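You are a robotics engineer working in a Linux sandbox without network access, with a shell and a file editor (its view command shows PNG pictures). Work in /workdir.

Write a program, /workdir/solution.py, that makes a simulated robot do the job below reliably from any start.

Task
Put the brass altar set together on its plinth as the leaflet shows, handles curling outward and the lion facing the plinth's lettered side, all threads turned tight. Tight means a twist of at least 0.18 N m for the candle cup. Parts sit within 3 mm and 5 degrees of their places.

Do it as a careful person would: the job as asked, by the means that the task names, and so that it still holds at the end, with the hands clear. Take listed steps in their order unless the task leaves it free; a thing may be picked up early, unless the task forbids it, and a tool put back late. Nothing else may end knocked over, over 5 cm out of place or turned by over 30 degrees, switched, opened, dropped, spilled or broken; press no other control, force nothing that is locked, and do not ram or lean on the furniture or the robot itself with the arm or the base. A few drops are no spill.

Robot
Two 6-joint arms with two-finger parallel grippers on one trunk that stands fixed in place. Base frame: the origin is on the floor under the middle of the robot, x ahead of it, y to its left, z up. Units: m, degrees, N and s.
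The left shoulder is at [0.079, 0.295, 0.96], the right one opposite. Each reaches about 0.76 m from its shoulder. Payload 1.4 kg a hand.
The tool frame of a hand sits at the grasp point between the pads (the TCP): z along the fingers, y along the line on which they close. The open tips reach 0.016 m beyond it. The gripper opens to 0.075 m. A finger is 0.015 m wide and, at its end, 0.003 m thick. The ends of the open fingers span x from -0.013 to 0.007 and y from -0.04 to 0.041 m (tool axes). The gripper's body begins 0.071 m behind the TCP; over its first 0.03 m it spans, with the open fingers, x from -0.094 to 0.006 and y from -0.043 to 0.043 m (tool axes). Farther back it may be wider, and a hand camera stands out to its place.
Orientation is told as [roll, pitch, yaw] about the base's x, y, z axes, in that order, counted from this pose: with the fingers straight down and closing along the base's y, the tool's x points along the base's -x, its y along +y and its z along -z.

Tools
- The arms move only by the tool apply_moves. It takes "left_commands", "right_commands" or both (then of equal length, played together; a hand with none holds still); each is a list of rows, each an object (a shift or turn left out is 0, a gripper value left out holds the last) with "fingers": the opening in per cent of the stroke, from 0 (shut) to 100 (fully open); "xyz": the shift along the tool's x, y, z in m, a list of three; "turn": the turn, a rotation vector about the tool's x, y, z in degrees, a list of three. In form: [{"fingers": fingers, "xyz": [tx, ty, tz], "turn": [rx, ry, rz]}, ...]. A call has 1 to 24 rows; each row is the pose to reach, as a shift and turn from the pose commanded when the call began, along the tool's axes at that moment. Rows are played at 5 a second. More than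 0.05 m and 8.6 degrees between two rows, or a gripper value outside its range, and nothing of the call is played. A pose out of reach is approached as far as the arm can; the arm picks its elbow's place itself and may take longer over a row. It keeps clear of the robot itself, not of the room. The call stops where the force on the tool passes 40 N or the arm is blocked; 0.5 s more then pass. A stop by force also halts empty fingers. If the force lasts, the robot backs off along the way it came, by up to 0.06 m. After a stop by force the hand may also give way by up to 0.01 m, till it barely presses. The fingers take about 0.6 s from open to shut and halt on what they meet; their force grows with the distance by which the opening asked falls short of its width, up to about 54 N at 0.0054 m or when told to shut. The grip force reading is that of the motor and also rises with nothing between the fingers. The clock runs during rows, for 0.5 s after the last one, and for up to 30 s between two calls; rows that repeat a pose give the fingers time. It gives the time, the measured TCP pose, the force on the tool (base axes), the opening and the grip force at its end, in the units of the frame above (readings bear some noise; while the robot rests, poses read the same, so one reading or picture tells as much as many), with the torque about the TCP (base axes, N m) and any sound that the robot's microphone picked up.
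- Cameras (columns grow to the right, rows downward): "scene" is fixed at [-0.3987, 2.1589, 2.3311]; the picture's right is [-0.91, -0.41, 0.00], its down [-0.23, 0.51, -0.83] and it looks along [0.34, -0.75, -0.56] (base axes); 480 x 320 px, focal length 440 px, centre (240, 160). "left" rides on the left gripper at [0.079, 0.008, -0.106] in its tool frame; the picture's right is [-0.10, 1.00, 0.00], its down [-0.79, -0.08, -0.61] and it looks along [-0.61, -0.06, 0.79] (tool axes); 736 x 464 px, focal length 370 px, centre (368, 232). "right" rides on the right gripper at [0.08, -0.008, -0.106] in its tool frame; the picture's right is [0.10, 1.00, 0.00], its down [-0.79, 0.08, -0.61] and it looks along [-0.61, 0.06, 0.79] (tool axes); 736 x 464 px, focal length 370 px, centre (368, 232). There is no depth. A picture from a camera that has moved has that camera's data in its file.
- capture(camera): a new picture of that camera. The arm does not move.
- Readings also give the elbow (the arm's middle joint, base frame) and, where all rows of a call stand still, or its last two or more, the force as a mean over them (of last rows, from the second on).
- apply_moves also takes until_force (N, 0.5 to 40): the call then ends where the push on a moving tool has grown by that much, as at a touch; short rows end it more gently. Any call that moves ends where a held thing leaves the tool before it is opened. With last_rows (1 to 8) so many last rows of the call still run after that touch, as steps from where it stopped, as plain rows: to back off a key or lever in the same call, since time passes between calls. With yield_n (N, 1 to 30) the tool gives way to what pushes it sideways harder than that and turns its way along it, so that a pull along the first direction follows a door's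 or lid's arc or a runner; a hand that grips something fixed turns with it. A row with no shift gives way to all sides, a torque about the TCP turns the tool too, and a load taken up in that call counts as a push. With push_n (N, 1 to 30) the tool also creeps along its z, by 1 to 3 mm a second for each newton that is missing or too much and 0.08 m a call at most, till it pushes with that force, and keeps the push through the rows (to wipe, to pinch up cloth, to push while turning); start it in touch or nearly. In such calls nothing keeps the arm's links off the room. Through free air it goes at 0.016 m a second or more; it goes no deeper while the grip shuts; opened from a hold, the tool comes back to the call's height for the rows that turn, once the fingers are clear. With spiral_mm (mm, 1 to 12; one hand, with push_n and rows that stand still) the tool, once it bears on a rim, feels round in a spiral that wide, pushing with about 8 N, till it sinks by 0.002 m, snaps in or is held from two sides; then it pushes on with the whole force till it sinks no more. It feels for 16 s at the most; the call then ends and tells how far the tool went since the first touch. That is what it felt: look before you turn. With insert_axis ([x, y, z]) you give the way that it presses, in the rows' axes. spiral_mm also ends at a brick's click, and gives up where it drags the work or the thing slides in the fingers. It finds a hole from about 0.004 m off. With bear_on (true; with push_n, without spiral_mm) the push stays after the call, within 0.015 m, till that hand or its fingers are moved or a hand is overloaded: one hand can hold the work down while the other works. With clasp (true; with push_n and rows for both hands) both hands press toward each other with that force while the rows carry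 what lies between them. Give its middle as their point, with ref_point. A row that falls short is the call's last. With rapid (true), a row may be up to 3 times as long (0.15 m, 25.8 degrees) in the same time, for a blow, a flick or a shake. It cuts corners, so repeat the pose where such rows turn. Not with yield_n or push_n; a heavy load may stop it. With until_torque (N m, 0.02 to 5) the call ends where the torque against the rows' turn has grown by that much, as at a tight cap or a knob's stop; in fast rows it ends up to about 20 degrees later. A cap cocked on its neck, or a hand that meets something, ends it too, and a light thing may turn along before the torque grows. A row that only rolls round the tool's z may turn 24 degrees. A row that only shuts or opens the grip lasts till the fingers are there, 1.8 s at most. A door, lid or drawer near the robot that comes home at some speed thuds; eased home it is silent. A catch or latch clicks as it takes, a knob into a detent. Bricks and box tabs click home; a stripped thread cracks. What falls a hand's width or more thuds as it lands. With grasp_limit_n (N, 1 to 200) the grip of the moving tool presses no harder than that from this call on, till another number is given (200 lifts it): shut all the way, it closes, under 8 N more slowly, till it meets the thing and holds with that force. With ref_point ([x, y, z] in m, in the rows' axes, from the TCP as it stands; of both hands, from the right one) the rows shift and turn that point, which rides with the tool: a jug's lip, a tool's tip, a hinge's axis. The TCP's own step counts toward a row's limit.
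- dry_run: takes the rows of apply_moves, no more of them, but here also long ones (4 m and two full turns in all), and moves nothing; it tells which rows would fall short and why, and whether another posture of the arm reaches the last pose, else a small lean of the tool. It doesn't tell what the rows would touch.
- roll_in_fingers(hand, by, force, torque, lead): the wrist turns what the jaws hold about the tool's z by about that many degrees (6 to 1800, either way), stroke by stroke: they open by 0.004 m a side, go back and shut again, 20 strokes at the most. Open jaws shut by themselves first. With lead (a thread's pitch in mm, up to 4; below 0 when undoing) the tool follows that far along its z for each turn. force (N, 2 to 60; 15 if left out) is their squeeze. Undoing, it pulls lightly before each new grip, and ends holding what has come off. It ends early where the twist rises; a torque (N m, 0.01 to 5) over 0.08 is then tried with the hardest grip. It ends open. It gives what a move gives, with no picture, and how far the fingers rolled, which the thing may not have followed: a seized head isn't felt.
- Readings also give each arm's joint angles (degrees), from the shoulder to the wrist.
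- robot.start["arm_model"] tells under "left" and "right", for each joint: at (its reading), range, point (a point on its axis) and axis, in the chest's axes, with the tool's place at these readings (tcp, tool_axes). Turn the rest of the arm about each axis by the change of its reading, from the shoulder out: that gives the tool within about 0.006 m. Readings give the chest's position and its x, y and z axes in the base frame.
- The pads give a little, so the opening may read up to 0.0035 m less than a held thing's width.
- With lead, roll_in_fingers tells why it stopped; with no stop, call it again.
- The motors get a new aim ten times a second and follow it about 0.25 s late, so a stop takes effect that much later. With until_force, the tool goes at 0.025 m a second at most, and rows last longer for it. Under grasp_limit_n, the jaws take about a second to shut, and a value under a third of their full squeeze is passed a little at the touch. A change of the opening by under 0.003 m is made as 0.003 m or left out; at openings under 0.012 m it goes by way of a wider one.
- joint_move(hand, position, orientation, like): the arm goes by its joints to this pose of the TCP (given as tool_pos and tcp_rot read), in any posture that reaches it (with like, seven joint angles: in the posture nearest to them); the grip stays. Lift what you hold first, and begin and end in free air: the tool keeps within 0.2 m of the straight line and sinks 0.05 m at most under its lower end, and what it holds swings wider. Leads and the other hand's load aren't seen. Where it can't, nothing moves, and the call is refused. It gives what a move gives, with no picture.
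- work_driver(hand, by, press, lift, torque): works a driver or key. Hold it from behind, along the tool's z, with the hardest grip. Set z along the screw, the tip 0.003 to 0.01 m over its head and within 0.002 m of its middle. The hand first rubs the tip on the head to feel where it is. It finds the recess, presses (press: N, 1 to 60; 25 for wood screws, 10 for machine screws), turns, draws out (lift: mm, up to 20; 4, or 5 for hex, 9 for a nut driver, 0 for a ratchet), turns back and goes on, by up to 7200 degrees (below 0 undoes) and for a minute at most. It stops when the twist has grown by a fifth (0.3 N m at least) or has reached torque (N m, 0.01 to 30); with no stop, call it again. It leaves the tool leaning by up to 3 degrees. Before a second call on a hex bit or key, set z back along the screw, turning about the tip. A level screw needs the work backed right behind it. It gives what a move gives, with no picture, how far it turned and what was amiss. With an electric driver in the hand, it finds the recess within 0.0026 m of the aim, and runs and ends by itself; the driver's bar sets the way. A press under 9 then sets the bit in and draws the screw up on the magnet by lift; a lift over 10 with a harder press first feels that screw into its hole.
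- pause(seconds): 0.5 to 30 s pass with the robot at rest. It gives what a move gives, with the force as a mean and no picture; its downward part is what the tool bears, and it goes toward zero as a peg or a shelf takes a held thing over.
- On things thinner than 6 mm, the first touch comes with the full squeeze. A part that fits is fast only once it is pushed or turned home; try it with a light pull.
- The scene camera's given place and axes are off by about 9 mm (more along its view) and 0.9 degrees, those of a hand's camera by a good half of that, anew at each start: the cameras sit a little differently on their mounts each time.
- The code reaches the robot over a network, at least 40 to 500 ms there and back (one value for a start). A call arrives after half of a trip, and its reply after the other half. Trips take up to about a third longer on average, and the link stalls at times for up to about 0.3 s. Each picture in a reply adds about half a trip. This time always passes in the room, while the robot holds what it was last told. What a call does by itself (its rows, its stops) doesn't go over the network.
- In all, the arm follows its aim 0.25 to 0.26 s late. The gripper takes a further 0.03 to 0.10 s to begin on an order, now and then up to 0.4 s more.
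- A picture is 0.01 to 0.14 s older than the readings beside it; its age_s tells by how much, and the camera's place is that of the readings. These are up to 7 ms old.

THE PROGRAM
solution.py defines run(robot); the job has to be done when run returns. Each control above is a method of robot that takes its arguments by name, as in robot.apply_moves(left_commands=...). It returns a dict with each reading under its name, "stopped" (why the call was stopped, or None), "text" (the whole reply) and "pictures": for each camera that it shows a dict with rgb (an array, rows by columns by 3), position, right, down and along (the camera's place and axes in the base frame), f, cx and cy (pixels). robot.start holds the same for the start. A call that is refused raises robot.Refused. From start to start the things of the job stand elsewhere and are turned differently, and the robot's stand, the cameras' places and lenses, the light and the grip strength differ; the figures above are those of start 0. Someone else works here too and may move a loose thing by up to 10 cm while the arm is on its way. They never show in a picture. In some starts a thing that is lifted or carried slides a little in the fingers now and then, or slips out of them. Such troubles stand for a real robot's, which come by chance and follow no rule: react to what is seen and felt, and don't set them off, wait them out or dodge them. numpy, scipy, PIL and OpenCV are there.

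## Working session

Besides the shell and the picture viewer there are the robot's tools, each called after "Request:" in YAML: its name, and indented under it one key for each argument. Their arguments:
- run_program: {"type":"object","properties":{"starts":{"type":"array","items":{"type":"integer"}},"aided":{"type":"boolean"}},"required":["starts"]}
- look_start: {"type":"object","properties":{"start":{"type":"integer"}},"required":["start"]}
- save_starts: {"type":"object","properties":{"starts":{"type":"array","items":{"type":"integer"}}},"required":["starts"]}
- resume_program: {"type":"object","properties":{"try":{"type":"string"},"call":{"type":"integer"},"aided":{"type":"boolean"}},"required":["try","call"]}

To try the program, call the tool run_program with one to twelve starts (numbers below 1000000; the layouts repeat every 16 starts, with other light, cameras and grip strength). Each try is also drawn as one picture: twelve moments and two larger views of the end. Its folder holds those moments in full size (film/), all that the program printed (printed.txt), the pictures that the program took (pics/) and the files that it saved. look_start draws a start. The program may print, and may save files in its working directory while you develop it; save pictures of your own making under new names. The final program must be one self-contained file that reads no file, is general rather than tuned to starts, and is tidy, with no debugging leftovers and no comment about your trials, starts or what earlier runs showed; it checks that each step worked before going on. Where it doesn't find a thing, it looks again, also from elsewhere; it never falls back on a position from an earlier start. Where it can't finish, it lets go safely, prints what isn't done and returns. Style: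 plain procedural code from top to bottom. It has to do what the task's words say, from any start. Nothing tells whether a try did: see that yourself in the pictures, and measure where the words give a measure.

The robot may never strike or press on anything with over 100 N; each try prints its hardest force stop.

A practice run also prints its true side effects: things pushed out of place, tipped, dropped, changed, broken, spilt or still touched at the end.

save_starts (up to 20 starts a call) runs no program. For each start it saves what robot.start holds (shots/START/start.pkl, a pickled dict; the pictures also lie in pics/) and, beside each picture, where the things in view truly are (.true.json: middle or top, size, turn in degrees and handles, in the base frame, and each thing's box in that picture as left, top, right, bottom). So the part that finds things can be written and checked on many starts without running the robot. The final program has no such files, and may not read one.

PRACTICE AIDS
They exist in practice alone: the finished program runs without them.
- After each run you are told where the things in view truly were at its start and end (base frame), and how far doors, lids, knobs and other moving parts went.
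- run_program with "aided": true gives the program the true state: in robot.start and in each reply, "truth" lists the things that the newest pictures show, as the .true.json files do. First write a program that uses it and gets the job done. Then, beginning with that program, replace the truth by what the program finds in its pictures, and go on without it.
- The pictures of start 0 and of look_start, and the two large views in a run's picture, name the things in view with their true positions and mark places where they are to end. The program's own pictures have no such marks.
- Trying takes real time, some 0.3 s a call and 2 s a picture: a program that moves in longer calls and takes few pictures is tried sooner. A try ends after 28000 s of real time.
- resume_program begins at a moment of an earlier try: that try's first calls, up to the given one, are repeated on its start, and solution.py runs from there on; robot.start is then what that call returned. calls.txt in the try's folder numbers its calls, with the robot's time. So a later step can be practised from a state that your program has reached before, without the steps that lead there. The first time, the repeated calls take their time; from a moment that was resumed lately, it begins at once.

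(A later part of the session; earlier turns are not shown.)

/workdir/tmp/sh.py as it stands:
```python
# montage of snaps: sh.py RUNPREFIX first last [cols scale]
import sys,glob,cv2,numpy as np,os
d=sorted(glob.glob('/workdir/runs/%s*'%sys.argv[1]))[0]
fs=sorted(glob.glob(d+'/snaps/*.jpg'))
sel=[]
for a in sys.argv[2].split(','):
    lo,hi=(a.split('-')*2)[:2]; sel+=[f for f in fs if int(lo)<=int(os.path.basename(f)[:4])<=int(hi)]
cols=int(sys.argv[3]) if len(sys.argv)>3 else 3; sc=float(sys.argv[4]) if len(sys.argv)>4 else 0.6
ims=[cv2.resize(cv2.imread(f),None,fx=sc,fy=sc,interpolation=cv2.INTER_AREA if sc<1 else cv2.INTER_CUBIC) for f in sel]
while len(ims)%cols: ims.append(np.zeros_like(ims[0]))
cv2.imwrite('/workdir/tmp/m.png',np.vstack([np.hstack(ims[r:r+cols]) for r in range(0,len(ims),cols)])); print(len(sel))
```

Request:
run_program:
  starts: [17,19,22,24]

```text
start 17: the program ran to its end; ended at 1550 s after 942 calls; force stops 0; side effects: none; picture: runs/030_start17/film.png
truly, at the start (base frame, m): wooden plinth middle [0.555, 0.2, 0.757], turned -90.0 degrees; brass censer middle [0.632, 0.504, 0.788], turned 140.0 degrees; copper ash cup middle [0.362, 0.433, 0.763], turned 94.0 degrees; lion lid middle [0.454, 0.47, 0.771], turned 132.0 degrees; curled handle middle [0.46, 0.215, 0.747], turned 50.0 degrees; brass candlestick middle [0.702, -0.014, 0.806], turned -130.0 degrees; drip pan middle [0.447, -0.091, 0.748], turned -89.0 degrees; curled handle middle [0.352, 0.346, 0.747], turned -129.0 degrees; brass candlestick middle [0.703, -0.19, 0.806], turned 5.0 degrees; drip pan middle [0.423, 0.013, 0.748], turned 24.0 degrees; candle cup middle [0.459, 0.12, 0.755], turned 176.0 degrees; candle cup middle [0.447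, 0.351, 0.755], turned 156.0 degrees
truly, at the end (base frame, m): wooden plinth middle [0.555, 0.2, 0.757], turned -90.0 degrees; brass censer middle [0.556, 0.2, 0.815], turned -91.0 degrees; copper ash cup middle [0.557, 0.2, 0.853], turned 108.0 degrees; lion lid middle [0.557, 0.201, 0.899], turned -92.0 degrees; curled handle middle [0.555, 0.146, 0.86], turned -91.0 degrees; brass candlestick middle [0.556, 0.33, 0.832], turned -90.0 degrees; drip pan middle [0.557, 0.07, 0.879], turned -99.0 degrees; curled handle middle [0.557, 0.255, 0.86], turned 90.0 degrees; brass candlestick middle [0.556, 0.07, 0.832], turned 0.0 degrees; drip pan middle [0.557, 0.329, 0.879], turned 23.0 degrees; candle cup middle [0.556, 0.07, 0.91], turned -169.0 degrees; candle cup middle [0.447, 0.351, 0.755], turned 156.0 degrees
Setback: the left arm was stopped on its way: it fell short of its aim
Setback: the left arm was stopped on its way: it fell short of its aim
Setback: the left arm was stopped on its way: it fell short of its aim
Setback: the candle cup 1 is not where it should be
Setback: the candle cup 1 is not where it should be
Setback: the candle cup 1 is not where it should be
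Setback: the candle cup 1 is not where it should be
Setback: the candle cup 1 is not where it should be
Setback: the candle cup 1 is not where it should be
Setback: the candle cup 1 is not where it should be
Setback: the candle cup 1 is not where it should be
Setback: the candle cup 1 cannot be found
Setback: the candle cup 1 is not where it should be
Not done: candle cup 1, candle cup 2

start 19: the program ran to its end; ended at 410 s after 283 calls; force stops 2, the hardest at 42 N; side effects: none; picture: runs/030_start19/film.png
truly, at the start (base frame, m): wooden plinth middle [0.505, 0.15, 0.757], turned -90.0 degrees; brass censer middle [0.659, 0.326, 0.788], turned -81.0 degrees; copper ash cup middle [0.51, 0.418, 0.763], turned -8.0 degrees; lion lid middle [0.364, 0.343, 0.771], turned -115.0 degrees; curled handle middle [0.402, 0.211, 0.747], turned -169.0 degrees; drip pan middle [0.358, -0.043, 0.748], turned -135.0 degrees; curled handle middle [0.649, 0.107, 0.747], turned 111.0 degrees; brass candlestick middle [0.637, -0.192, 0.806], turned 137.0 degrees; drip pan middle [0.489, -0.153, 0.748], turned -23.0 degrees; candle cup middle [0.614, 0.208, 0.755], turned 34.0 degrees; candle cup middle [0.39, 0.057, 0.755], turned -165.0 degrees
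truly, at the end (base frame, m): wooden plinth middle [0.519, 0.203, 0.757], turned -88.0 degrees; brass censer middle [0.462, 0.007, 0.788], turned -159.0 degrees; lion lid middle [0.364, 0.343, 0.771], turned -115.0 degrees; curled handle middle [0.402, 0.211, 0.747], turned -169.0 degrees; brass candlestick middle [0.543, -0.332, 0.806], turned -116.0 degrees; drip pan middle [0.358, -0.043, 0.748], turned -135.0 degrees; brass candlestick middle [0.637, -0.192, 0.806], turned 137.0 degrees; drip pan middle [0.489, -0.153, 0.748], turned -23.0 degrees; candle cup middle [0.39, 0.057, 0.755], turned -165.0 degrees; leaflet middle [0.859, 0.21, 0.873], turned -88.0 degrees
Setback: the left arm was stopped on its way: stopped in row 4 (left hand): the held thing left the tool; the commanded pose is now the measured one
Setback: the ash cup is not where it should be
Setback: the ash cup met something on its way down
Setback: the ash cup met something on its way down
Setback: the ash cup met something on its way down
Setback: the ash cup met something on its way down
Setback: the ash cup met something on its way down
Setback: the ash cup met something on its way down
Setback: the ash cup met something on its way down
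Setback: the ash cup met something on its way down
Setback: the ash cup met something on its way down
Setback: the ash cup met something on its way down
Setback: the ash cup met something on its way down
Setback: the ash cup met something on its way down
Setback: the left arm was stopped on its way: stopped in row 15 (left hand): the held thing left the tool; the commanded pose is now the measured one
Not done: ash cup, handle 1, handle 2, lid, candlestick 1, candlestick 2, drip pan 1, drip pan 2, candle cup 1, candle cup 2

start 22: the program ran to its end; ended at 2046 s after 1109 calls; force stops 0; side effects: none; picture: runs/030_start22/film.png
truly, at the start (base frame, m): wooden plinth middle [0.555, 0.15, 0.757], turned -90.0 degrees; brass censer middle [0.707, 0.246, 0.788], turned 43.0 degrees; copper ash cup middle [0.426, 0.348, 0.763], turned 47.0 degrees; lion lid middle [0.401, 0.48, 0.771], turned 133.0 degrees; curled handle middle [0.633, 0.454, 0.747], turned -50.0 degrees; brass candlestick middle [0.666, -0.132, 0.806], turned -152.0 degrees; drip pan middle [0.516, -0.313, 0.748], turned 91.0 degrees; curled handle middle [0.41, -0.073, 0.747], turned 175.0 degrees; brass candlestick middle [0.621, -0.237, 0.806], turned 10.0 degrees; drip pan middle [0.5, -0.142, 0.748], turned 118.0 degrees; candle cup middle [0.447, 0.174, 0.755], turned 37.0 degrees; candle cup middle [0.463, 0.269, 0.755], turned 8.0 degrees
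truly, at the end (base frame, m): wooden plinth middle [0.555, 0.15, 0.757], turned -90.0 degrees; brass censer middle [0.555, 0.15, 0.815], turned -91.0 degrees; copper ash cup middle [0.556, 0.15, 0.853], turned 78.0 degrees; lion lid middle [0.557, 0.15, 0.899], turned -91.0 degrees; curled handle middle [0.556, 0.205, 0.86], turned 91.0 degrees; brass candlestick middle [0.555, 0.28, 0.832], turned 178.0 degrees; drip pan middle [0.556, 0.02, 0.879], turned 164.0 degrees; curled handle middle [0.554, 0.095, 0.86], turned -91.0 degrees; brass candlestick middle [0.555, 0.02, 0.832], turned -2.0 degrees; drip pan middle [0.555, 0.28, 0.879], turned 159.0 degrees; candle cup middle [0.555, 0.02, 0.905], turned 164.0 degrees; candle cup middle [0.555, 0.28, 0.905], turned -128.0 degrees
Setback: the handle 2 is not where it should be
Setback: the candle cup 1 is not where it should be
Setback: the candle cup 1 is not where it should be
Setback: the candle cup 1 is not where it should be
Setback: the candle cup 1 is not where it should be
Setback: the candle cup 1 is not where it should be
Setback: the candle cup 1 is not where it should be
Setback: the candle cup 1 is not yet down and tight
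Setback: the candle cup 2 does not sit well
The altar set is put together.

start 24: the program ran to its end; ended at 1208 s after 782 calls; force stops 0; side effects: none; picture: runs/030_start24/film.png
truly, at the start (base frame, m): wooden plinth middle [0.436, 0.21, 0.757], turned -98.0 degrees; brass censer middle [0.554, 0.508, 0.788], turned -140.0 degrees; copper ash cup middle [0.273, 0.394, 0.763], turned 53.0 degrees; lion lid middle [0.351, 0.52, 0.771], turned 126.0 degrees; curled handle middle [0.307, 0.318, 0.75], turned -144.0 degrees; brass candlestick middle [0.629, 0.006, 0.806], turned -154.0 degrees; drip pan middle [0.3, -0.111, 0.748], turned 82.0 degrees; curled handle middle [0.273, 0.498, 0.747], turned -6.0 degrees; brass candlestick middle [0.534, -0.117, 0.806], turned 93.0 degrees; drip pan middle [0.44, -0.054, 0.748], turned 18.0 degrees; candle cup middle [0.595, 0.246, 0.755], turned 102.0 degrees; candle cup middle [0.292, 0.071, 0.755], turned 61.0 degrees
truly, at the end (base frame, m): wooden plinth middle [0.436, 0.21, 0.757], turned -98.0 degrees; brass censer middle [0.437, 0.21, 0.815], turned -98.0 degrees; copper ash cup middle [0.438, 0.209, 0.853], turned 45.0 degrees; lion lid middle [0.438, 0.209, 0.899], turned -99.0 degrees; curled handle middle [0.429, 0.154, 0.86], turned -98.0 degrees; brass candlestick middle [0.455, 0.339, 0.832], turned 170.0 degrees; drip pan middle [0.418, 0.081, 0.879], turned 132.0 degrees; curled handle middle [0.445, 0.264, 0.86], turned 82.0 degrees; brass candlestick middle [0.418, 0.081, 0.832], turned 170.0 degrees; drip pan middle [0.455, 0.339, 0.879], turned 38.0 degrees; candle cup middle [0.455, 0.339, 0.905], turned -170.0 degrees; candle cup middle [0.418, 0.081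, 0.905], turned 99.0 degrees
Setback: the fingers did not close on the candlestick 1
The altar set is put together.
```

```bash
cd /workdir; for s in 17 22; do echo == $s; sed -n '/MOVE candle cup 1/,$p' runs/030_start$s/trace.txt | grep -v -e '  lock' -e '  try' -e '  lower' -e CK -e watch| cut -c1-220 | head -42; done
```

```text
== 17
[541 816 1336] MOVE candle cup 1 left table 1.31 29.50 31.50 30.95
[547 858 1378]   see [1.35 1.35] censer 0.81/95 handle 1 0.25/1 candlestick 1 0.82/48 candle cup 1 0.70/114 plinth 0.93/107 rings 0.93/66 [ 0.16  0.16 -0.12 -0.02 -0.17 -0.05] [-1.25 -0.11  0.02 -0.01 -0.02  0.71]
[549 861 1382]   see [1.29] censer 0.80/41 candlestick 1 0.69/32 candle cup 1 0.67/132 plinth 0.88/119 rings 0.86/60 [ 0.13  0.23 -0.15 -0.08 -0.11 -0.06] [-1.27  0.03  0.02 -0.01 -0.03  0.76]
[552 865 1386] grasp error [ 0.08 -0.22 -0.11 -0.24 -0.15 -0.09]
[553 866 1387] closed 28.80 29.50 57.70
[555 868 1393]   see [1.4  1.41 1.4  1.42] censer 0.69/64 candlestick 1 0.74/20 candle cup 1 0.80/113 plinth 0.83/147 rings 0.89/85 [ 0.08  0.31 -0.16 -0.04 -0.09 -0.06] [-0.3   0.33 -0.94  0.21  0.07  0.65]
[557 874 1403]   see [1.53 1.53] candle cup 1 0.93/117 [0. 0. 0. 0. 0. 0.] [ 0.09  0.07 -0.16  0.01  0.09 -0.01]
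[574 889 1427]   see [1.6 1.6] candle cup 1 0.98/121 [-0.05  0.02 -0.22 -0.18  0.08  0.02] [-1.23  1.26  0.47 -3.07 -1.19 -3.93]
[574 889 1429] MOVE candle cup 1 right place 0.22 29.50 29.46 50.00
[575 895 1434] SHORT , approached as far as the arm can: row 20 (row 20: joint 4 at its end (1 is at the shoulder); short by 0.01 m and 2.0 degrees)
[578 900 1440]   see [1.05 1.56] candle cup 1 0.97/113 [-0.26  0.19 -0.17 -0.25  0.18  0.02] [-2.37  0.54  0.07 -0.1  -0.04 -1.03]
[580 902 1443]   see [1.58] candle cup 1 0.98/124 [-0.41  0.22 -0.17 -0.23  0.15  0.04] [-2.77  1.29  0.08 -0.24 -0.07 -0.76]
[583 905 1446] grasp error [ 0.21  0.01 -0.33 -0.23  0.06  0.01]
[584 906 1448] closed 29.10 29.50 57.60
[586 907 1451]   see [1.55 1.54] candle cup 1 0.97/97 [0. 0. 0. 0. 0. 0.] [-0.75  0.34 -0.06 -0.34 -1.9   0.37]
[587 909 1454] SHORT , approached as far as the arm can: row 1 (row 1: joint 4 at its end (1 is at the shoulder); short by 0.014 m and 4.0 degrees)
[589 915 1466] SHORT , approached as far as the arm can: row 1 (row 1: joint 4 at its end (1 is at the shoulder); short by 0.013 m and 2.0 degrees)
[589 915 1467] MOVE candle cup 1 right place 0.12 29.50 47.02 48.11
[590 917 1470] SHORT , approached as far as the arm can: row 1 (row 1: joint 4 at its end (1 is at the shoulder); short by 0.008 m and 3.0 degrees)
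[592 919 1473] SHORT , approached as far as the arm can: row 1 (row 1: joint 4 at its end (1 is at the shoulder); short by 0.011 m and 2.0 degrees)
[592 919 1475] MOVE candle cup 1 right place 0.12 29.50 47.73 48.11
[594 922 1480] SHORT , approached as far as the arm can: row 1 (row 1: joint 4 at its end (1 is at the shoulder); short by 0.01 m and 1.0 degrees)
[596 924 1484] SHORT , approached as far as the arm can: row 1 (row 1: joint 4 at its end (1 is at the shoulder); short by 0.01 m and 4.0 degrees)
[633 968 1543] SHORT , approached as far as the arm can: row 14 (row 14: joint 4 at its end (1 is at the shoulder); short by 0.012 m and 2.0 degrees)
[645 980 1583] review 10 censer 0.74/617 ash cup 0.91/40 handle 1 0.93/189 handle 2 0.89/277 lid 0.81/300 candlestick 1 0.84/499 candlestick 2 0.87/449 drip pan 1 0.89/263 drip pan 2 0.95/274 candle cup 1 0.99/209 candle
[645 980 1583]   confirm candle cup 1 0.99 212 0.97
[645 980 1584] MOVE candle cup 1 left place 0.03 29.50 35.00 34.97
[650 1008 1612]   see [1.59 1.6 ] handle 1 0.40/2 candlestick 1 0.74/70 candle cup 1 0.97/104 plinth 0.93/72 rings 0.86/18 [ 0.18  0.09 -0.02 -0.11 -0.23 -0.02] [ 2.12 -0.62  0.09  0.04 -0.08 -0.01]
[652 1010 1615]   see [1.58] censer 0.47/12 candlestick 1 0.59/51 candle cup 1 0.98/124 plinth 0.95/78 rings 0.69/10 [ 0.14  0.06 -0.04 -0.1  -0.21 -0.02] [ 2.02 -0.64  0.06  0.05 -0.07 -0.01]
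[655 1013 1619] grasp error [ 0.89  0.35 -0.53  0.1  -0.06 -0.11]
[656 1015 1621] closed 28.80 29.50 57.40
[658 1016 1628]   see [1.51 1.52 1.55 1.54] censer 0.83/33 candlestick 1 0.47/33 candle cup 1 0.94/87 plinth 0.92/85 rings 0.84/35 [ 0.06  0.19 -0.09 -0.03 -0.26 -0.02] [-0.53  0.08 -0.21 -0.07  0.15  0.01]
[662 1028 1652]   see [1.6 1.6] censer 0.81/66 ash cup 0.81/13 handle 1 0.93/72 lid 0.85/23 candlestick 1 0.70/123 drip pan 1 0.98/193 candle cup 1 0.96/114 plinth 0.92/100 rings 0.72/36 [0.14 0.1  0.14 0.18 0.05 0.01] [
[665 1031 1660]   see [1.54] censer 0.81/66 ash cup 0.79/11 handle 1 0.90/74 lid 0.82/14 candlestick 1 0.65/128 drip pan 1 0.96/184 candle cup 1 0.89/101 plinth 0.93/99 rings 0.74/35 [ 0.15  0.13  0.13  0.14  0.11 -0.05]
[680 1044 1694]   see [1.53] censer 0.80/53 ash cup 0.70/7 handle 1 0.69/104 lid 0.76/38 candlestick 1 0.71/161 drip pan 1 0.97/167 candle cup 1 0.92/62 plinth 0.93/122 rings 0.73/34 [ 0.09  0.07  0.05  0.12  0.08 -0.08]
[680 1044 1694] seated? [ 0.16 -0.09 -1.05] 0.24
[685 1049 1709]   see [1.49 1.5  1.5  1.51] censer 0.84/54 ash cup 0.70/7 handle 1 0.95/72 handle 2 0.50/3 lid 0.58/111 candlestick 1 0.62/119 drip pan 1 0.97/153 candle cup 1 0.89/111 plinth 0.93/101 rings 0.70/34 [ 0.2
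[685 1049 1709] PLACED candle cup 1 [0.96 0.42]
[685 1049 1709] SCREW right 124 80.00 7
[686 1058 1716] SHORT , approached as far as the arm can: row 16 (row 16: joint 4 at its end (1 is at the shoulder); short by 0.013 m and 2.0 degrees)
[689 1061 1723]   see [0.85 0.75 0.73 0.76] censer 0.00/13 ash cup 0.50/5 handle 1 0.71/14 handle 2 0.00/4 lid 0.44/90 candlestick 1 0.38/13 drip pan 1 0.64/96 candle cup 1 0.50/105 [-0.54 -0.15  0.39  0.32 -0.17 -0.14] 
[691 1065 1727]   see [0.68] censer 0.00/24 ash cup 0.00/3 handle 1 0.50/13 lid 0.52/74 candlestick 1 0.57/18 drip pan 1 0.41/88 candle cup 1 0.36/118 [-0.48 -0.09  0.41  0.24 -0.19 -0.18] [-0.09  0.2  -0.13 -0.05  0.03 
== 22
[585 951 1381] MOVE candle cup 1 left place 0.79 29.50 40.26 39.79
[590 971 1403]   see [1.   1.01 1.02 1.01] censer 0.76/114 handle 1 0.81/13 handle 2 0.70/7 candlestick 1 0.84/34 candlestick 2 0.67/93 candle cup 2 0.56/137 candle cup 1 0.44/102 plinth 0.74/118 rings 0.81/55 [-0.41 -0.
[591 971 1410]   see [0.98 0.99 0.98 0.99] censer 0.73/112 handle 1 0.81/13 handle 2 0.70/7 candlestick 1 0.78/34 candlestick 2 0.67/92 candle cup 2 0.56/137 candle cup 1 0.41/102 plinth 0.72/119 rings 0.82/52 [-0.39 -0.
[618 1014 1480] review 9 censer 0.79/555 ash cup 0.87/35 handle 1 0.97/209 handle 2 0.98/252 lid 0.92/209 candlestick 1 0.87/474 candlestick 2 0.91/476 drip pan 1 0.99/327 drip pan 2 0.98/304 candle cup 1 0.97/175 candle
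[618 1014 1480]   confirm candle cup 1 0.96 168 0.90
[618 1014 1482] MOVE candle cup 1 left place 1.24 29.50 40.35 39.90
[622 1040 1507]   see [0.95 0.95 0.96 0.95] censer 0.68/104 handle 1 0.82/14 handle 2 0.70/7 candlestick 1 0.74/35 candlestick 2 0.66/90 candle cup 2 0.57/142 candle cup 1 0.39/104 plinth 0.72/124 rings 0.83/51 [-0.23 -0
[623 1040 1514]   see [0.96 0.96 0.95 0.96] censer 0.69/101 handle 1 0.82/14 handle 2 0.70/7 candlestick 1 0.74/36 candlestick 2 0.65/91 candle cup 2 0.57/140 candle cup 1 0.40/107 plinth 0.77/124 rings 0.80/51 [-0.22 -0
[650 1082 1580] review 9 censer 0.82/678 ash cup 0.91/44 handle 1 0.97/197 handle 2 0.99/266 lid 0.90/188 candlestick 1 0.86/395 candlestick 2 0.91/419 drip pan 1 0.97/274 drip pan 2 0.98/252 candle cup 1 0.98/299 candle
[650 1082 1580]   confirm candle cup 1 0.99 289 0.94
[650 1082 1628] MOVE candle cup 1 left place 1.66 29.50 40.35 39.79
[654 1121 1666]   see [1.02 1.01 1.01 1.01] censer 0.72/95 handle 1 0.82/14 handle 2 0.55/8 candlestick 1 0.84/34 candlestick 2 0.71/91 candle cup 2 0.56/139 candle cup 1 0.42/94 plinth 0.76/122 rings 0.78/52 [-0.16 -0.0
[655 1121 1673]   see [0.99 0.99 0.99 0.99] censer 0.74/94 handle 1 0.82/14 handle 2 0.55/8 candlestick 1 0.72/36 candlestick 2 0.73/89 candle cup 2 0.56/138 candle cup 1 0.41/94 plinth 0.74/122 rings 0.75/52 [-0.15 -0.0
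[682 1162 1738] review 10 censer 0.82/634 ash cup 0.88/30 handle 1 0.97/204 handle 2 0.98/268 lid 0.88/265 candlestick 1 0.95/456 candlestick 2 0.90/366 drip pan 1 0.98/303 drip pan 2 0.99/255 candle cup 1 0.99/251 candl
[682 1162 1738]   confirm candle cup 1 0.98 237 0.90
[682 1162 1797] MOVE candle cup 1 left place 2.05 29.50 40.35 39.82
[686 1200 1827]   see [0.97 0.96 0.99 0.98] censer 0.74/105 handle 1 0.81/13 handle 2 0.73/8 candlestick 1 0.79/35 candlestick 2 0.69/94 candle cup 2 0.57/142 candle cup 1 0.40/102 plinth 0.76/121 rings 0.83/51 [-0.35 -0
[687 1200 1833]   see [1.02 1.02 1.02 1.01] censer 0.72/98 handle 1 0.81/13 handle 2 0.70/7 candlestick 1 0.75/33 candlestick 2 0.72/92 candle cup 2 0.58/140 candle cup 1 0.43/100 plinth 0.78/122 rings 0.82/53 [-0.18  0.
[710 1238 1879] review 9 censer 0.80/543 ash cup 0.90/38 handle 1 0.97/313 handle 2 0.90/145 lid 0.95/273 candlestick 1 0.89/372 candlestick 2 0.86/381 drip pan 1 0.98/140 drip pan 2 0.99/368 candle cup 1 0.98/165 candle
[710 1238 1879]   confirm candle cup 1 0.98 164 0.95
[710 1238 1921] MOVE candle cup 1 left place 2.44 29.50 40.35 39.80
[714 1276 1954]   see [0.99 0.98 0.99 0.98] censer 0.73/101 handle 1 0.82/14 handle 2 0.73/8 candlestick 1 0.76/35 candlestick 2 0.62/92 candle cup 2 0.58/139 candle cup 1 0.41/97 plinth 0.74/124 rings 0.78/51 [-0.22 -0.
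[715 1276 1963]   see [1.   1.01 1.   0.99] censer 0.71/96 handle 1 0.82/14 handle 2 0.73/8 candlestick 1 0.84/34 candlestick 2 0.73/93 candle cup 2 0.58/136 candle cup 1 0.43/100 plinth 0.74/125 rings 0.81/50 [-0.23 -0.
[738 1312 2009] review 7 censer 0.87/330 ash cup 0.83/21 handle 1 0.90/189 handle 2 0.96/106 lid 0.79/161 candlestick 1 0.94/217 candlestick 2 0.89/163 drip pan 1 0.90/78 drip pan 2 0.96/80 candle cup 1 0.99/200 candle c
[738 1312 2009]   confirm candle cup 1 0.98 197 0.94
[738 1312 2081] MOVE candle cup 1 left place 2.82 29.50 40.35 39.90
[743 1352 2114]   see [0.96 0.95 0.96 0.98] censer 0.73/111 handle 1 0.80/12 handle 2 0.67/6 candlestick 1 0.82/35 candlestick 2 0.67/89 candle cup 2 0.59/132 candle cup 1 0.40/94 plinth 0.64/118 rings 0.75/54 [-0.27  0.
[744 1352 2120]   see [0.96 0.95 0.95 0.95] censer 0.74/110 handle 1 0.80/12 handle 2 0.67/6 candlestick 1 0.84/34 candlestick 2 0.61/89 candle cup 2 0.57/136 candle cup 1 0.40/97 plinth 0.68/119 rings 0.78/52 [-0.25  0.
[763 1386 2170] review 7 censer 0.72/382 ash cup 0.92/36 handle 1 0.97/237 handle 2 0.96/177 lid 0.83/244 candlestick 1 0.77/435 candlestick 2 0.83/291 drip pan 1 0.99/269 drip pan 2 0.98/215 candle cup 1 0.97/151 candle
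[763 1386 2170]   confirm candle cup 1 0.97 155 0.86
[763 1386 2219] MOVE candle cup 1 right place 2.82 29.50 26.00 59.99
[766 1420 2247]   see [1.56 1.57] censer 0.80/53 candlestick 2 0.82/158 drip pan 2 0.91/52 candle cup 2 0.78/127 candle cup 1 0.96/93 plinth 0.81/85 rings 0.85/76 [ 0.07 -0.07  0.42  0.24  0.07 -0.06] [-0.56 -0.48  0.05 
[768 1423 2251]   see [1.5] censer 0.69/46 candlestick 2 0.84/158 drip pan 2 0.44/6 candle cup 2 0.73/140 candle cup 1 0.97/100 plinth 0.55/90 rings 0.85/77 [ 0.18  0.01  0.4   0.19  0.15 -0.03] [-0.32 -0.37  0.11  0.12 
[772 1428 2256] grasp error [-0.08 -0.49  0.25 -0.01  0.01 -0.14]
[773 1429 2257] closed 28.90 29.50 52.00
[775 1431 2262]   see [1.19 1.19 1.19 1.2 ] censer 0.73/30 candlestick 2 0.82/151 candle cup 2 0.76/142 candle cup 1 0.60/144 plinth 0.59/96 rings 0.70/54 [ 0.11  0.1   0.47  0.27  0.15 -0.04] [ 1.6  -0.04 -1.35 -0.06  0
[778 1442 2283]   see [1.46 1.46] censer 0.93/37 handle 1 0.81/13 lid 0.88/29 candlestick 1 0.76/14 drip pan 1 0.75/17 candle cup 1 0.89/76 plinth 0.00/7 [ 0.09  0.19  0.12 -0.01  0.09 -0.1 ] [ 0.29 -0.05 -0.31 -0.02  0.
[780 1445 2289]   see [1.56] censer 0.93/37 handle 1 0.90/26 lid 0.91/55 candlestick 1 0.82/14 drip pan 1 0.88/23 candle cup 1 0.93/69 plinth 0.56/6 [ 0.07  0.19  0.12 -0.02  0.12 -0.11] [ 0.03 -0.02 -0.03  0.    0.01  0
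[795 1466 2343]   see [1.59] censer 0.94/44 handle 1 0.88/30 lid 0.94/47 candlestick 1 0.81/13 drip pan 1 0.92/35 candle cup 1 0.96/64 plinth 0.73/8 [-0.1   0.18  0.18  0.05  0.18 -0.12] [ 0.01 -0.08 -0.1   0.08 -0.07  0
[795 1466 2343] seated? [ 0.83 -3.11  6.96] 0.41
[797 1469 2350]   see [1.46 1.47] censer 0.93/39 handle 1 0.86/26 lid 0.85/38 candlestick 1 0.73/8 drip pan 1 0.90/28 candle cup 1 0.84/78 plinth 0.50/7 [-0.01  0.27  0.18 -0.    0.08 -0.05] [ 0.03 -0.05 -0.07  0.05 -0.0
[800 1472 2356]   see [1.53] censer 0.91/42 handle 1 0.90/28 lid 0.91/50 candlestick 1 0.79/11 drip pan 1 0.92/35 candle cup 1 0.89/70 plinth 0.75/9 [-0.17  0.26  0.2   0.02  0.12 -0.07] [-0.01 -0.04  0.07  0.05  0.07  0
```

```bash
cd /workdir && python3 tmp/sh.py 030_start17 689-700,549 3 0.58 && cp tmp/m.png tmp/m1.png; python3 tmp/sh.py 030_start22 590,622,766,775 2 0.8; sed -n '/^\[689 /,$p' runs/030_start17/trace.txt | grep -v -e '  lock' -e '  try' -e '  lower' -e CK -e watch| cut -c1-170 | head -24; awk '$1>=685 && $1<=694' runs/030_start17/calls.log | cut -c1-200; awk '$1>=586 && $1<=596' runs/030_start17/calls.log | cut -c1-200;  grep calibrated runs/030_start17/trace.txt | cut -c1-150
```

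```text
4
4
[689 1061 1723]   see [0.85 0.75 0.73 0.76] censer 0.00/13 ash cup 0.50/5 handle 1 0.71/14 handle 2 0.00/4 lid 0.44/90 candlestick 1 0.38/13 drip pan 1 0.64/96 candle cup
[691 1065 1727]   see [0.68] censer 0.00/24 ash cup 0.00/3 handle 1 0.50/13 lid 0.52/74 candlestick 1 0.57/18 drip pan 1 0.41/88 candle cup 1 0.36/118 [-0.48 -0.09  0.41 
[692 1065 1730]   see [0.6  0.63 0.64 0.62] censer 0.00/23 ash cup 0.33/3 handle 1 0.73/12 lid 0.47/72 candlestick 1 0.48/18 drip pan 1 0.43/88 candle cup 1 0.32/118 [-0.
[721 1109 1804] review 10 censer 0.74/599 ash cup 0.92/36 handle 1 0.81/182 handle 2 0.92/324 lid 0.77/282 candlestick 1 0.85/429 candlestick 2 0.85/377 drip pan 1 0.91/2
[721 1109 1804]   confirm candle cup 1 0.85 183 0.86
[721 1109 1804] SCREW right 128 80.00 7
[724 1134 1825]   see [0.7  0.69 0.69 0.71] censer 0.00/28 ash cup 0.00/5 handle 1 0.57/20 lid 0.42/95 candlestick 1 0.69/29 drip pan 1 0.53/74 candle cup 1 0.39/105 [-0.
[725 1134 1830]   see [0.68 0.67 0.68 0.7 ] censer 0.00/30 ash cup 0.12/5 handle 1 0.58/21 lid 0.43/92 candlestick 1 0.66/29 drip pan 1 0.51/74 candle cup 1 0.38/104 [-0.
[745 1167 1871] review 7 censer 0.80/550 ash cup 0.79/16 handle 1 0.87/185 handle 2 0.91/202 lid 0.83/205 candlestick 1 0.89/379 candlestick 2 0.88/280 drip pan 1 0.89/22
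[745 1167 1871]   confirm candle cup 1 0.86 137 0.88
[745 1167 1871] SCREW right 128 80.00 7
[748 1182 1884]   see [0.64 0.56 0.59 0.64] censer 0.00/25 ash cup 0.00/4 handle 1 0.43/18 lid 0.41/92 candlestick 1 0.76/26 drip pan 1 0.51/73 candle cup 1 0.33/103 [-0.
[749 1182 1889]   see [0.59 0.6  0.58 0.59] censer 0.00/24 ash cup 0.12/5 handle 1 0.57/18 lid 0.53/94 candlestick 1 0.82/25 drip pan 1 0.51/72 candle cup 1 0.25/103 [-0.
[765 1209 1910] SHORT , approached as far as the arm can: row 11 (row 11: joint 4 at its end (1 is at the shoulder); short by 0.011 m and 2.0 degrees)
[777 1221 1939] review 10 censer 0.76/638 ash cup 0.87/43 handle 1 0.89/267 handle 2 0.92/238 lid 0.84/291 candlestick 1 0.85/389 candlestick 2 0.86/397 drip pan 1 0.89/2
[777 1221 1939]   confirm candle cup 1 0.87 159 0.85
[777 1221 1940] SCREW right 128 80.00 7
[780 1240 1957]   see [0.74 0.77 0.76 0.75] censer 0.00/19 ash cup 0.00/4 handle 1 0.57/18 handle 2 0.00/5 lid 0.55/93 candlestick 1 0.65/20 drip pan 1 0.53/77 candle cup
[781 1240 1963]   see [0.71 0.7  0.7  0.7 ] censer 0.00/19 ash cup 0.62/5 handle 1 0.55/19 lid 0.50/87 candlestick 1 0.70/20 drip pan 1 0.54/75 candle cup 1 0.35/105 [-0.
[805 1276 2020] review 7 censer 0.66/531 ash cup 0.90/28 handle 1 0.97/196 handle 2 0.97/263 lid 0.80/174 candlestick 1 0.82/447 candlestick 2 0.85/341 drip pan 1 0.99/25
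[805 1276 2020]   confirm candle cup 1 0.94 172 0.95
[805 1276 2020] SCREW right 128 80.00 7
[808 1294 2041]   see [0.82 0.8  0.79 0.79] censer 0.00/20 ash cup 0.14/4 handle 1 0.45/17 lid 0.50/87 candlestick 1 0.54/21 drip pan 1 0.56/74 candle cup 1 0.48/103 [-0.
[810 1299 2047]   see [0.74] censer 0.00/22 ash cup 0.00/4 handle 1 0.69/10 lid 0.48/74 candlestick 1 0.62/18 drip pan 1 0.44/87 candle cup 1 0.41/115 [-0.49 -0.02  0.35 
686 left 16 [1.5, 1.7, -0.3] [0.02, 0.01, 0.04] [-47.9, 5.7, 0.0, 90.1, 87.4, 88.3, -20.8] 0.0456 
687 right 1 [0.5, 0.4, 1.4] [-0.01, 0.01, -0.02] [18.1, 29.0, 0.0, 93.9, 16.3, 43.7, -100.3] 0.0459 
688 right 9 [0.3, -0.2, 0.6] [-0.04, 0.04, -0.01] [21.9, 38.8, 0.0, 100.8, -33.2, 43.9, -13.5] 0.0459 
690 right 4 [-2.6, -1.6, 0.4] [-0.01, 0.0, 0.02] [24.8, 43.5, 0.0, 95.1, -33.2, 46.7, -12.4] 0.0459 
693 left 1 [-1.7, -0.7, 0.2] [0.0, -0.01, 0.03] [-47.8, 5.8, 0.0, 90.1, 87.6, 88.4, -20.8] 0.0747 
694 right 1 [1.3, -0.9, -0.5] [-0.01, -0.01, 0.03] [24.9, 43.5, 0.0, 95.1, -33.2, 47.0, -12.4] 0.075 
587 left 1 [-1.0, -2.0, -1.9] [0.03, -0.03, 0.02] [-48.4, 3.9, 0.0, 90.1, 87.7, 88.3, -21.8] 0.0459 
588 right 22 [-4.1, -2.7, -2.1] [0.0, 0.03, -0.03] [37.6, 49.7, 0.0, 51.8, 34.1, 96.0, 2.4] 0.0291 
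589 left 23 [1.1, 1.2, -0.5] [-0.01, 0.01, 0.01] [-48.3, 2.6, 0.0, 89.5, 87.6, 88.4, -21.7] 0.0459 
590 left 1 [-1.9, -0.7, -0.3] [-0.02, -0.05, 0.01] [-49.2, 3.0, 0.0, 91.0, 87.7, 88.3, -21.9] 0.0459 
591 right 1 [-3.1, -2.7, -0.8] [0.05, 0.0, -0.01] [37.6, 49.8, 0.0, 51.9, 33.2, 96.1, 2.4] 0.0291 
592 left 23 [0.7, -0.3, -0.7] [-0.02, 0.01, 0.03] [-49.0, 2.2, 0.0, 90.1, 87.7, 88.4, -21.9] 0.0459 
593 right 1 [-1.1, -2.1, -1.8] [0.02, 0.01, 0.02] [37.6, 49.9, 0.0, 51.8, 33.2, 96.2, 2.3] 0.0291 
594 left 23 [-1.0, -0.6, -1.5] [0.01, -0.01, -0.02] [-48.9, 1.8, 0.0, 88.8, 87.7, 88.6, -21.8] 0.0459 
595 left 1 [0.3, -0.5, -1.8] [0.03, -0.01, 0.02] [-48.9, 1.8, 0.0, 88.6, 87.8, 88.5, -21.9] 0.075 
596 left 1 [0.7, -0.7, 1.0] [-0.01, 0.04, 0.02] [-49.4, 2.3, 0.0, 91.0, 87.6, 88.4, -21.9] 0.075 
[28 36 101] calibrated 12 [ 0.46 -0.04 -0.06 -4.75  1.36  2.34] [-0.17 -0.13 -0.03 -2.19 -0.48  2.86] [0.92 0.98 0.54 0.94 0.96 0.95 0.97 0.98 0.95 0.
[28 36 128] calibrated 12 [ 0.5  -0.05 -0.07 -4.71  1.33  2.38] [-0.11 -0.16 -0.04 -2.19 -0.48  2.88] [0.92 0.98 0.92 0.81 0.95 0.96 0.94 0.97 0.98 0.
[28 36 146] calibrated 12 [ 0.5  -0.05 -0.07 -4.71  1.33  2.38] [-0.12 -0.15 -0.04 -2.19 -0.48  2.88] [0.92 0.99 0.92 0.81 0.94 0.96 0.95 0.97 0.98 0.
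```

View /workdir/tmp/m1.png

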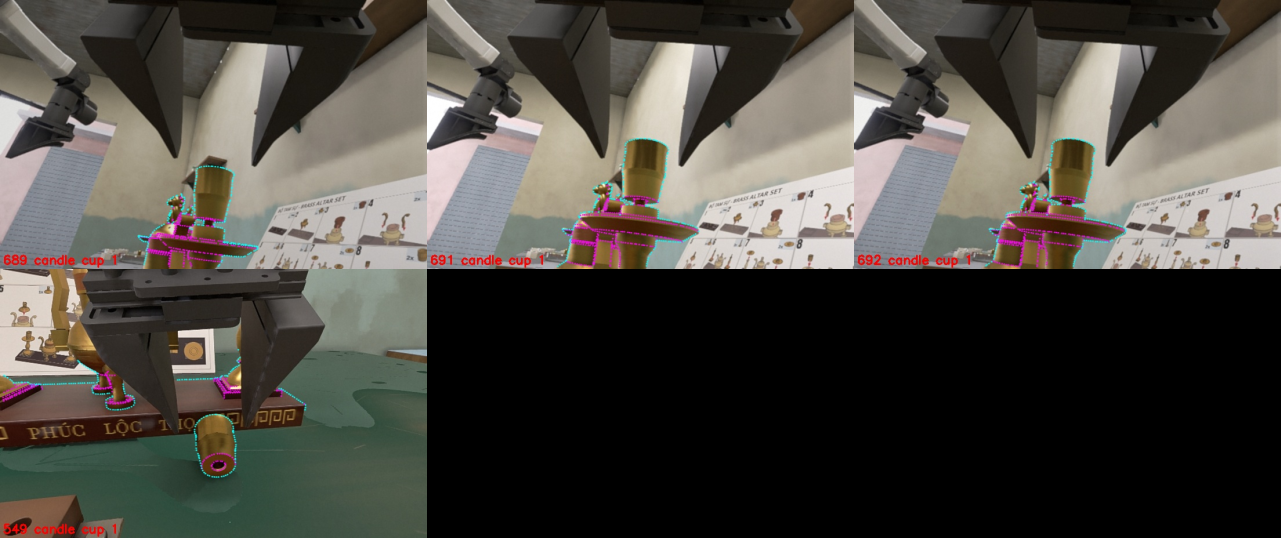

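View /workdir/tmp/m.png

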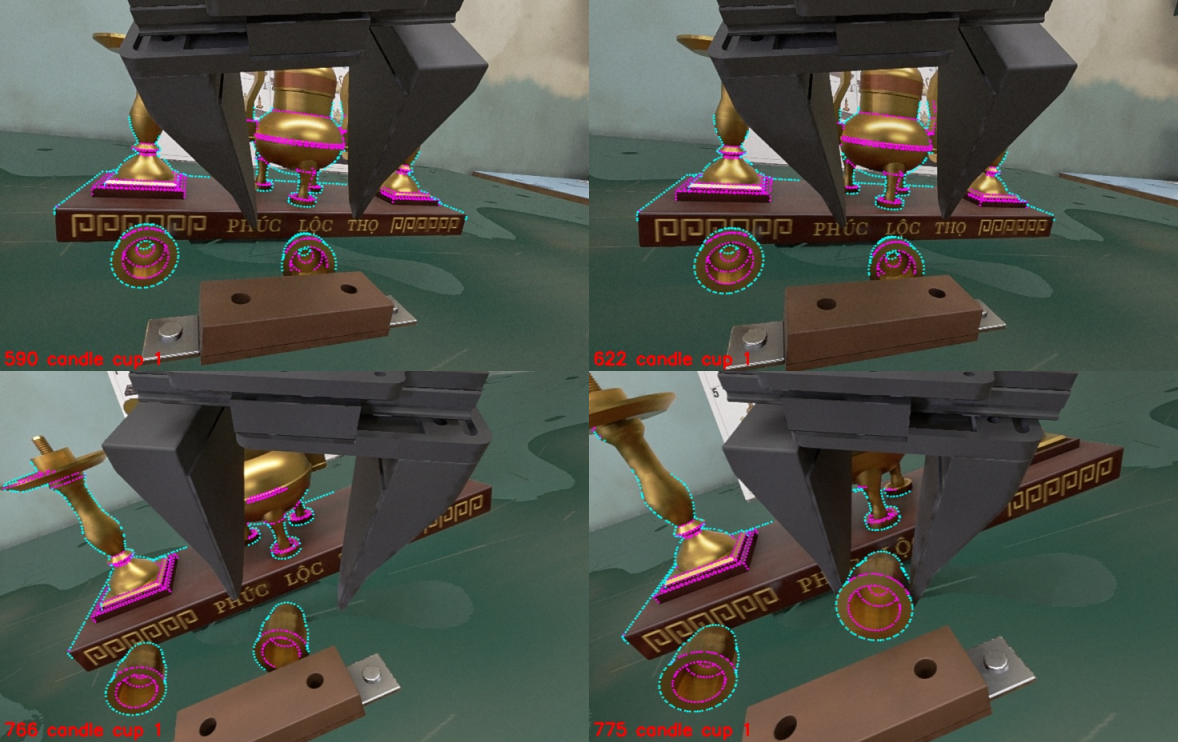

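```bash
cd /workdir && sed -n '1,/^def seek/p' dev/p4_vision.py
```

```text
# ---------------------------------------------------------------- pictures

TONES = np.float32([[0.35, 0.5, 0.15], [1, -1, 0], [0, 0.7, -0.7]]).T
# Polished metal takes on the colours of what it mirrors.
LOOKS = {"brass": ("brass", "copper"), "copper": ("brass", "copper", "wood"), "wood": ("wood",), "grey": ("grey",)}


def ramp(x, a, b):
    return np.clip((x - a) / (b - a), 0, 1)


def make_view(rgb, hand, readings):
    """A picture, with how much each pixel looks like each material. The grey gripper gives the white balance."""
    soft = cv2.GaussianBlur(rgb.astype(np.float32), (0, 0), 0.7) + 6
    red, yellow, light = np.log(soft[..., 0] / soft[..., 1]), np.log(soft[..., 1] / soft[..., 2]), soft[..., 1]
    gripper = np.s_[425:, 290:450]
    red, yellow = red - np.median(red[gripper]), yellow - np.median(yellow[gripper])
    hue, depth = np.degrees(np.arctan2(yellow, red)), np.hypot(red, yellow)
    gleam = ramp(light, 170, 225) * ramp(yellow, 0.04, 0.12)
    paints = dict(
        brass=np.maximum(ramp(hue, 36, 50) * ramp(hue, 135, 115) * ramp(yellow, 0.2, 0.32), gleam),
        copper=ramp(hue, 18, 28) * ramp(hue, 58, 48) * ramp(depth, 0.36, 0.48),
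        wood=ramp(hue, -40, -15) * ramp(red, 0.03, 0.13) * np.maximum(ramp(hue, 32, 22), ramp(hue, 55, 42) * ramp(depth, 0.5, 0.4)),
        grey=ramp(depth, 0.16, 0.08) * ramp(light, 170, 140),
        paper=ramp(light, 150, 190) * ramp(depth, 0.25, 0.15),
        green=ramp(red, -0.03, -0.12) * ramp(light, 190, 160))
    grain = np.median(np.linalg.norm(np.diff(cv2.blur(rgb[:400] @ TONES, (1, 3)), axis=1), axis=2))
    return dict(rgb=rgb, hand=hand, readings=readings, slack=np.zeros(6), lens=ARMS[hand]["lens"], faint=3 + 1.5 * grain,
                paints={k: np.uint8(255 * v) for k, v in paints.items()})


def look(hand):
    picture = STATE["robot"].capture(camera=hand)["pictures"][hand]
    note_pose(hand, camera_pose(picture) @ inverse(ARMS[hand]["mount"]))
    return make_view(picture["rgb"], hand, STATE["readings"])


def each(views):
    """Go through views with the arms set as they stood for each, and leave them as they stand now."""
    try:
        for view in views:
            q, opening = view["readings"][view["hand"]]
            stage({**view["readings"], view["hand"]: (q + np.degrees(view["slack"]), opening)})
            yield view
    finally:
        stage(STATE["readings"])


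def eye(view):
    return world(view["hand"] + " camera")


def paint_of(view, name):
    return np.max([view["paints"][paint] for paint in LOOKS[FRAMES[name]["model"]["paint"]]], 0) * np.float32(1 / 255)


def project(lens, points):
    return points[..., :2] / np.maximum(points[..., 2:], 1e-3) * lens[0] + lens[1:]


def pixels(view, points):
    return project(view["lens"], apply(inverse(eye(view)), points))


def in_picture(u):
    return (u > 4).all(-1) & (u < [731, 459]).all(-1)


def pixel_ray(lens, u):
    u = np.asarray(u, float)
    return unit(np.concatenate([(u - lens[1:]) / lens[0], np.ones(u.shape[:-1] + (1,))], -1))


def sample(image, u, kind=cv2.INTER_LINEAR):
    u = np.clip(u, -9000, 9000).astype(np.float32)
    return cv2.remap(image, u[..., 0], u[..., 1], kind, borderMode=cv2.BORDER_REPLICATE)


def cover(view, names, grow):
    """The pixels within the bodies' convex outlines, grown by some pixels."""
    mask = np.zeros(view["rgb"].shape[:2], np.uint8)
    for name in names:
        points = apply(inverse(eye(view)) @ world(name), FRAMES[name]["model"]["hull"])
        if (points[:, 2] > 0.02).sum() > 3:
            u = project(view["lens"], points[points[:, 2] > 0.02])
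            cv2.fillConvexPoly(mask, cv2.convexHull(np.int32(np.round(u))), 1)
    return cv2.dilate(mask, np.ones((2 * grow + 1,) * 2, np.uint8))


# ---------------------------------------------------------------- fitting shapes to pictures


def outline(view, name, spacing):
    """The visible edge points of a body: place on it, pixel, normal, and whether it is an outer edge."""
    model, lens, to_camera = FRAMES[name]["model"], view["lens"], inverse(eye(view))
    T = to_camera @ world(name)
    if not in_picture(project(lens, apply(T, model["hull"]))).any():
        return None
    origin = inverse(T)[:3, 3]
    facing1, facing2 = (np.einsum("ij,ij->i", model[n], origin - model["p"]) > 0 for n in ("n1", "n2"))
    i = np.nonzero((facing1 != facing2) | (model["crease"] & facing1))[0]
    q = apply(T, model["p"][i])
    u = project(lens, q)
    along = project(lens, q + model["piece"][i] @ T[:3, :3].T) - u
    length = np.linalg.norm(along, axis=1) * ((q[:, 2] > 0.03) & in_picture(u))
    if length.sum() < 10 * spacing:
        return None
    k = np.unique(np.searchsorted(np.cumsum(length), np.arange(0.5, length.sum(), spacing)))
    i, q, u, normal = i[k], q[k], u[k], unit(along[k])[:, ::-1] * [1, -1]
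    outward = (model["n1"][i] + model["n2"][i]) @ T[:3, :3].T
    normal *= np.sign(np.sum((project(lens, q + 1e-4 * outward) - u) * normal, 1, keepdims=True) + 1e-12)
    lifted = model["p"][i] + 0.25 * MM * unit(model["n1"][i] * facing1[i, None] + model["n2"][i] * facing2[i, None])
    seen, outer = ~blocked(model, lifted, origin, 0), facing1[i] != facing2[i]
    lifted, past = apply(T, lifted), pixel_ray(lens, u + 2.0 * normal) * 0.9
    for body in bodies():
        back, shape = inverse(to_camera @ world(body)), FRAMES[body]["model"]
        if body != name and seen.any():
            margin = 0.3 * MM if body in lineage(name) or name in lineage(body) else 1.2 * MM
            seen[seen] = ~blocked(shape, apply(back, lifted[seen]), back[:3, 3], margin)
        if shape["paint"] in LOOKS[model["paint"]] and (seen & outer).any():
            outer[seen & outer] = ~blocked(shape, apply(back, past[seen & outer]), back[:3, 3], 0)
    if seen.sum() < 6:
        return None
    return dict(p=model["p"][i[seen]], u=u[seen], normal=normal[seen], outer=outer[seen], depth=q[seen, 2])


def edge_candidates(view, name, line, reach):
    """Offsets and weights of the picture's edges along the normal of each outline point."""
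    s = np.arange(-reach - 2.5, reach + 2.6, 0.5)
    track = line["u"][:, None] + s[None, :, None] * line["normal"][:, None]
    side, rgb = 1.2 * line["normal"][:, None, ::-1] * [1, -1], view["rgb"].astype(np.float32)
    tone = sum(sample(rgb, track + k * side, cv2.INTER_CUBIC) for k in (-1, 0, 1)) @ TONES / 3
    slope = np.linalg.norm(tone[:, 5:-3] - tone[:, 3:-5], axis=2)
    a, b, c = slope[:, :-2], slope[:, 1:-1], slope[:, 2:]
    peak = (b > a) & (b >= c)
    paint = sample(paint_of(view, name), track)
    inside, beyond = np.maximum(paint[:, :-10], paint[:, 2:-8]), np.minimum(paint[:, 10:], paint[:, 8:-2])
    match = np.where(line["outer"][:, None], 0.06 + 0.94 * inside * (1 - beyond), 0.15 + 0.45 * inside * beyond)
    offset = s[5:-5] + 0.25 * (a - c) / np.minimum(a - 2 * b + c, -1e-6) * peak
    return offset, peak * match * b ** 3 / (b ** 3 + view["faint"] ** 3)


def pixel_motion(view, name, points, free):
    """How the pixels of a body's points move as the free frames are nudged (points x 2 x 6 for each frame)."""
    C, X = eye(view), apply(world(name), points)
    q = apply(inverse(C), X)
    G = np.stack([np.outer(1 / q[:, 2], C[:3, k]) - np.outer(q[:, k] / q[:, 2] ** 2, C[:3, 2]) for k in (0, 1)], 1)
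    blocks = []
    for frame in free:
        link = frame.removesuffix(" arm")
        moved = G * view["lens"][0] * ((link in lineage(name)) - (link in lineage(view["hand"] + " camera")))
        if link in SIDES:
            levers = joint_levers(link, ARMS[link]["links"], X)
            if frame != link:
                home = joint_frames(link, HOME + joint_errors(link))
                levers = levers - joint_levers(link, home, home[-1][:3, 3])
            blocks.append(moved @ levers)
        else:
            axes = world(FRAMES[frame]["parent"])[:3, :3]
            blocks += [moved @ axes, np.cross((X - world(frame)[:3, 3])[:, None], moved) @ axes]
    return np.concatenate(blocks, 2)


def nudge_all(free, x):
    for name, part in zip(free, x.reshape(-1, 6)):
        nudge(name, part)
    stage(STATE["readings"])


def seek(views, names, priors, scale=1.0, tries=600, rounds=7):
```

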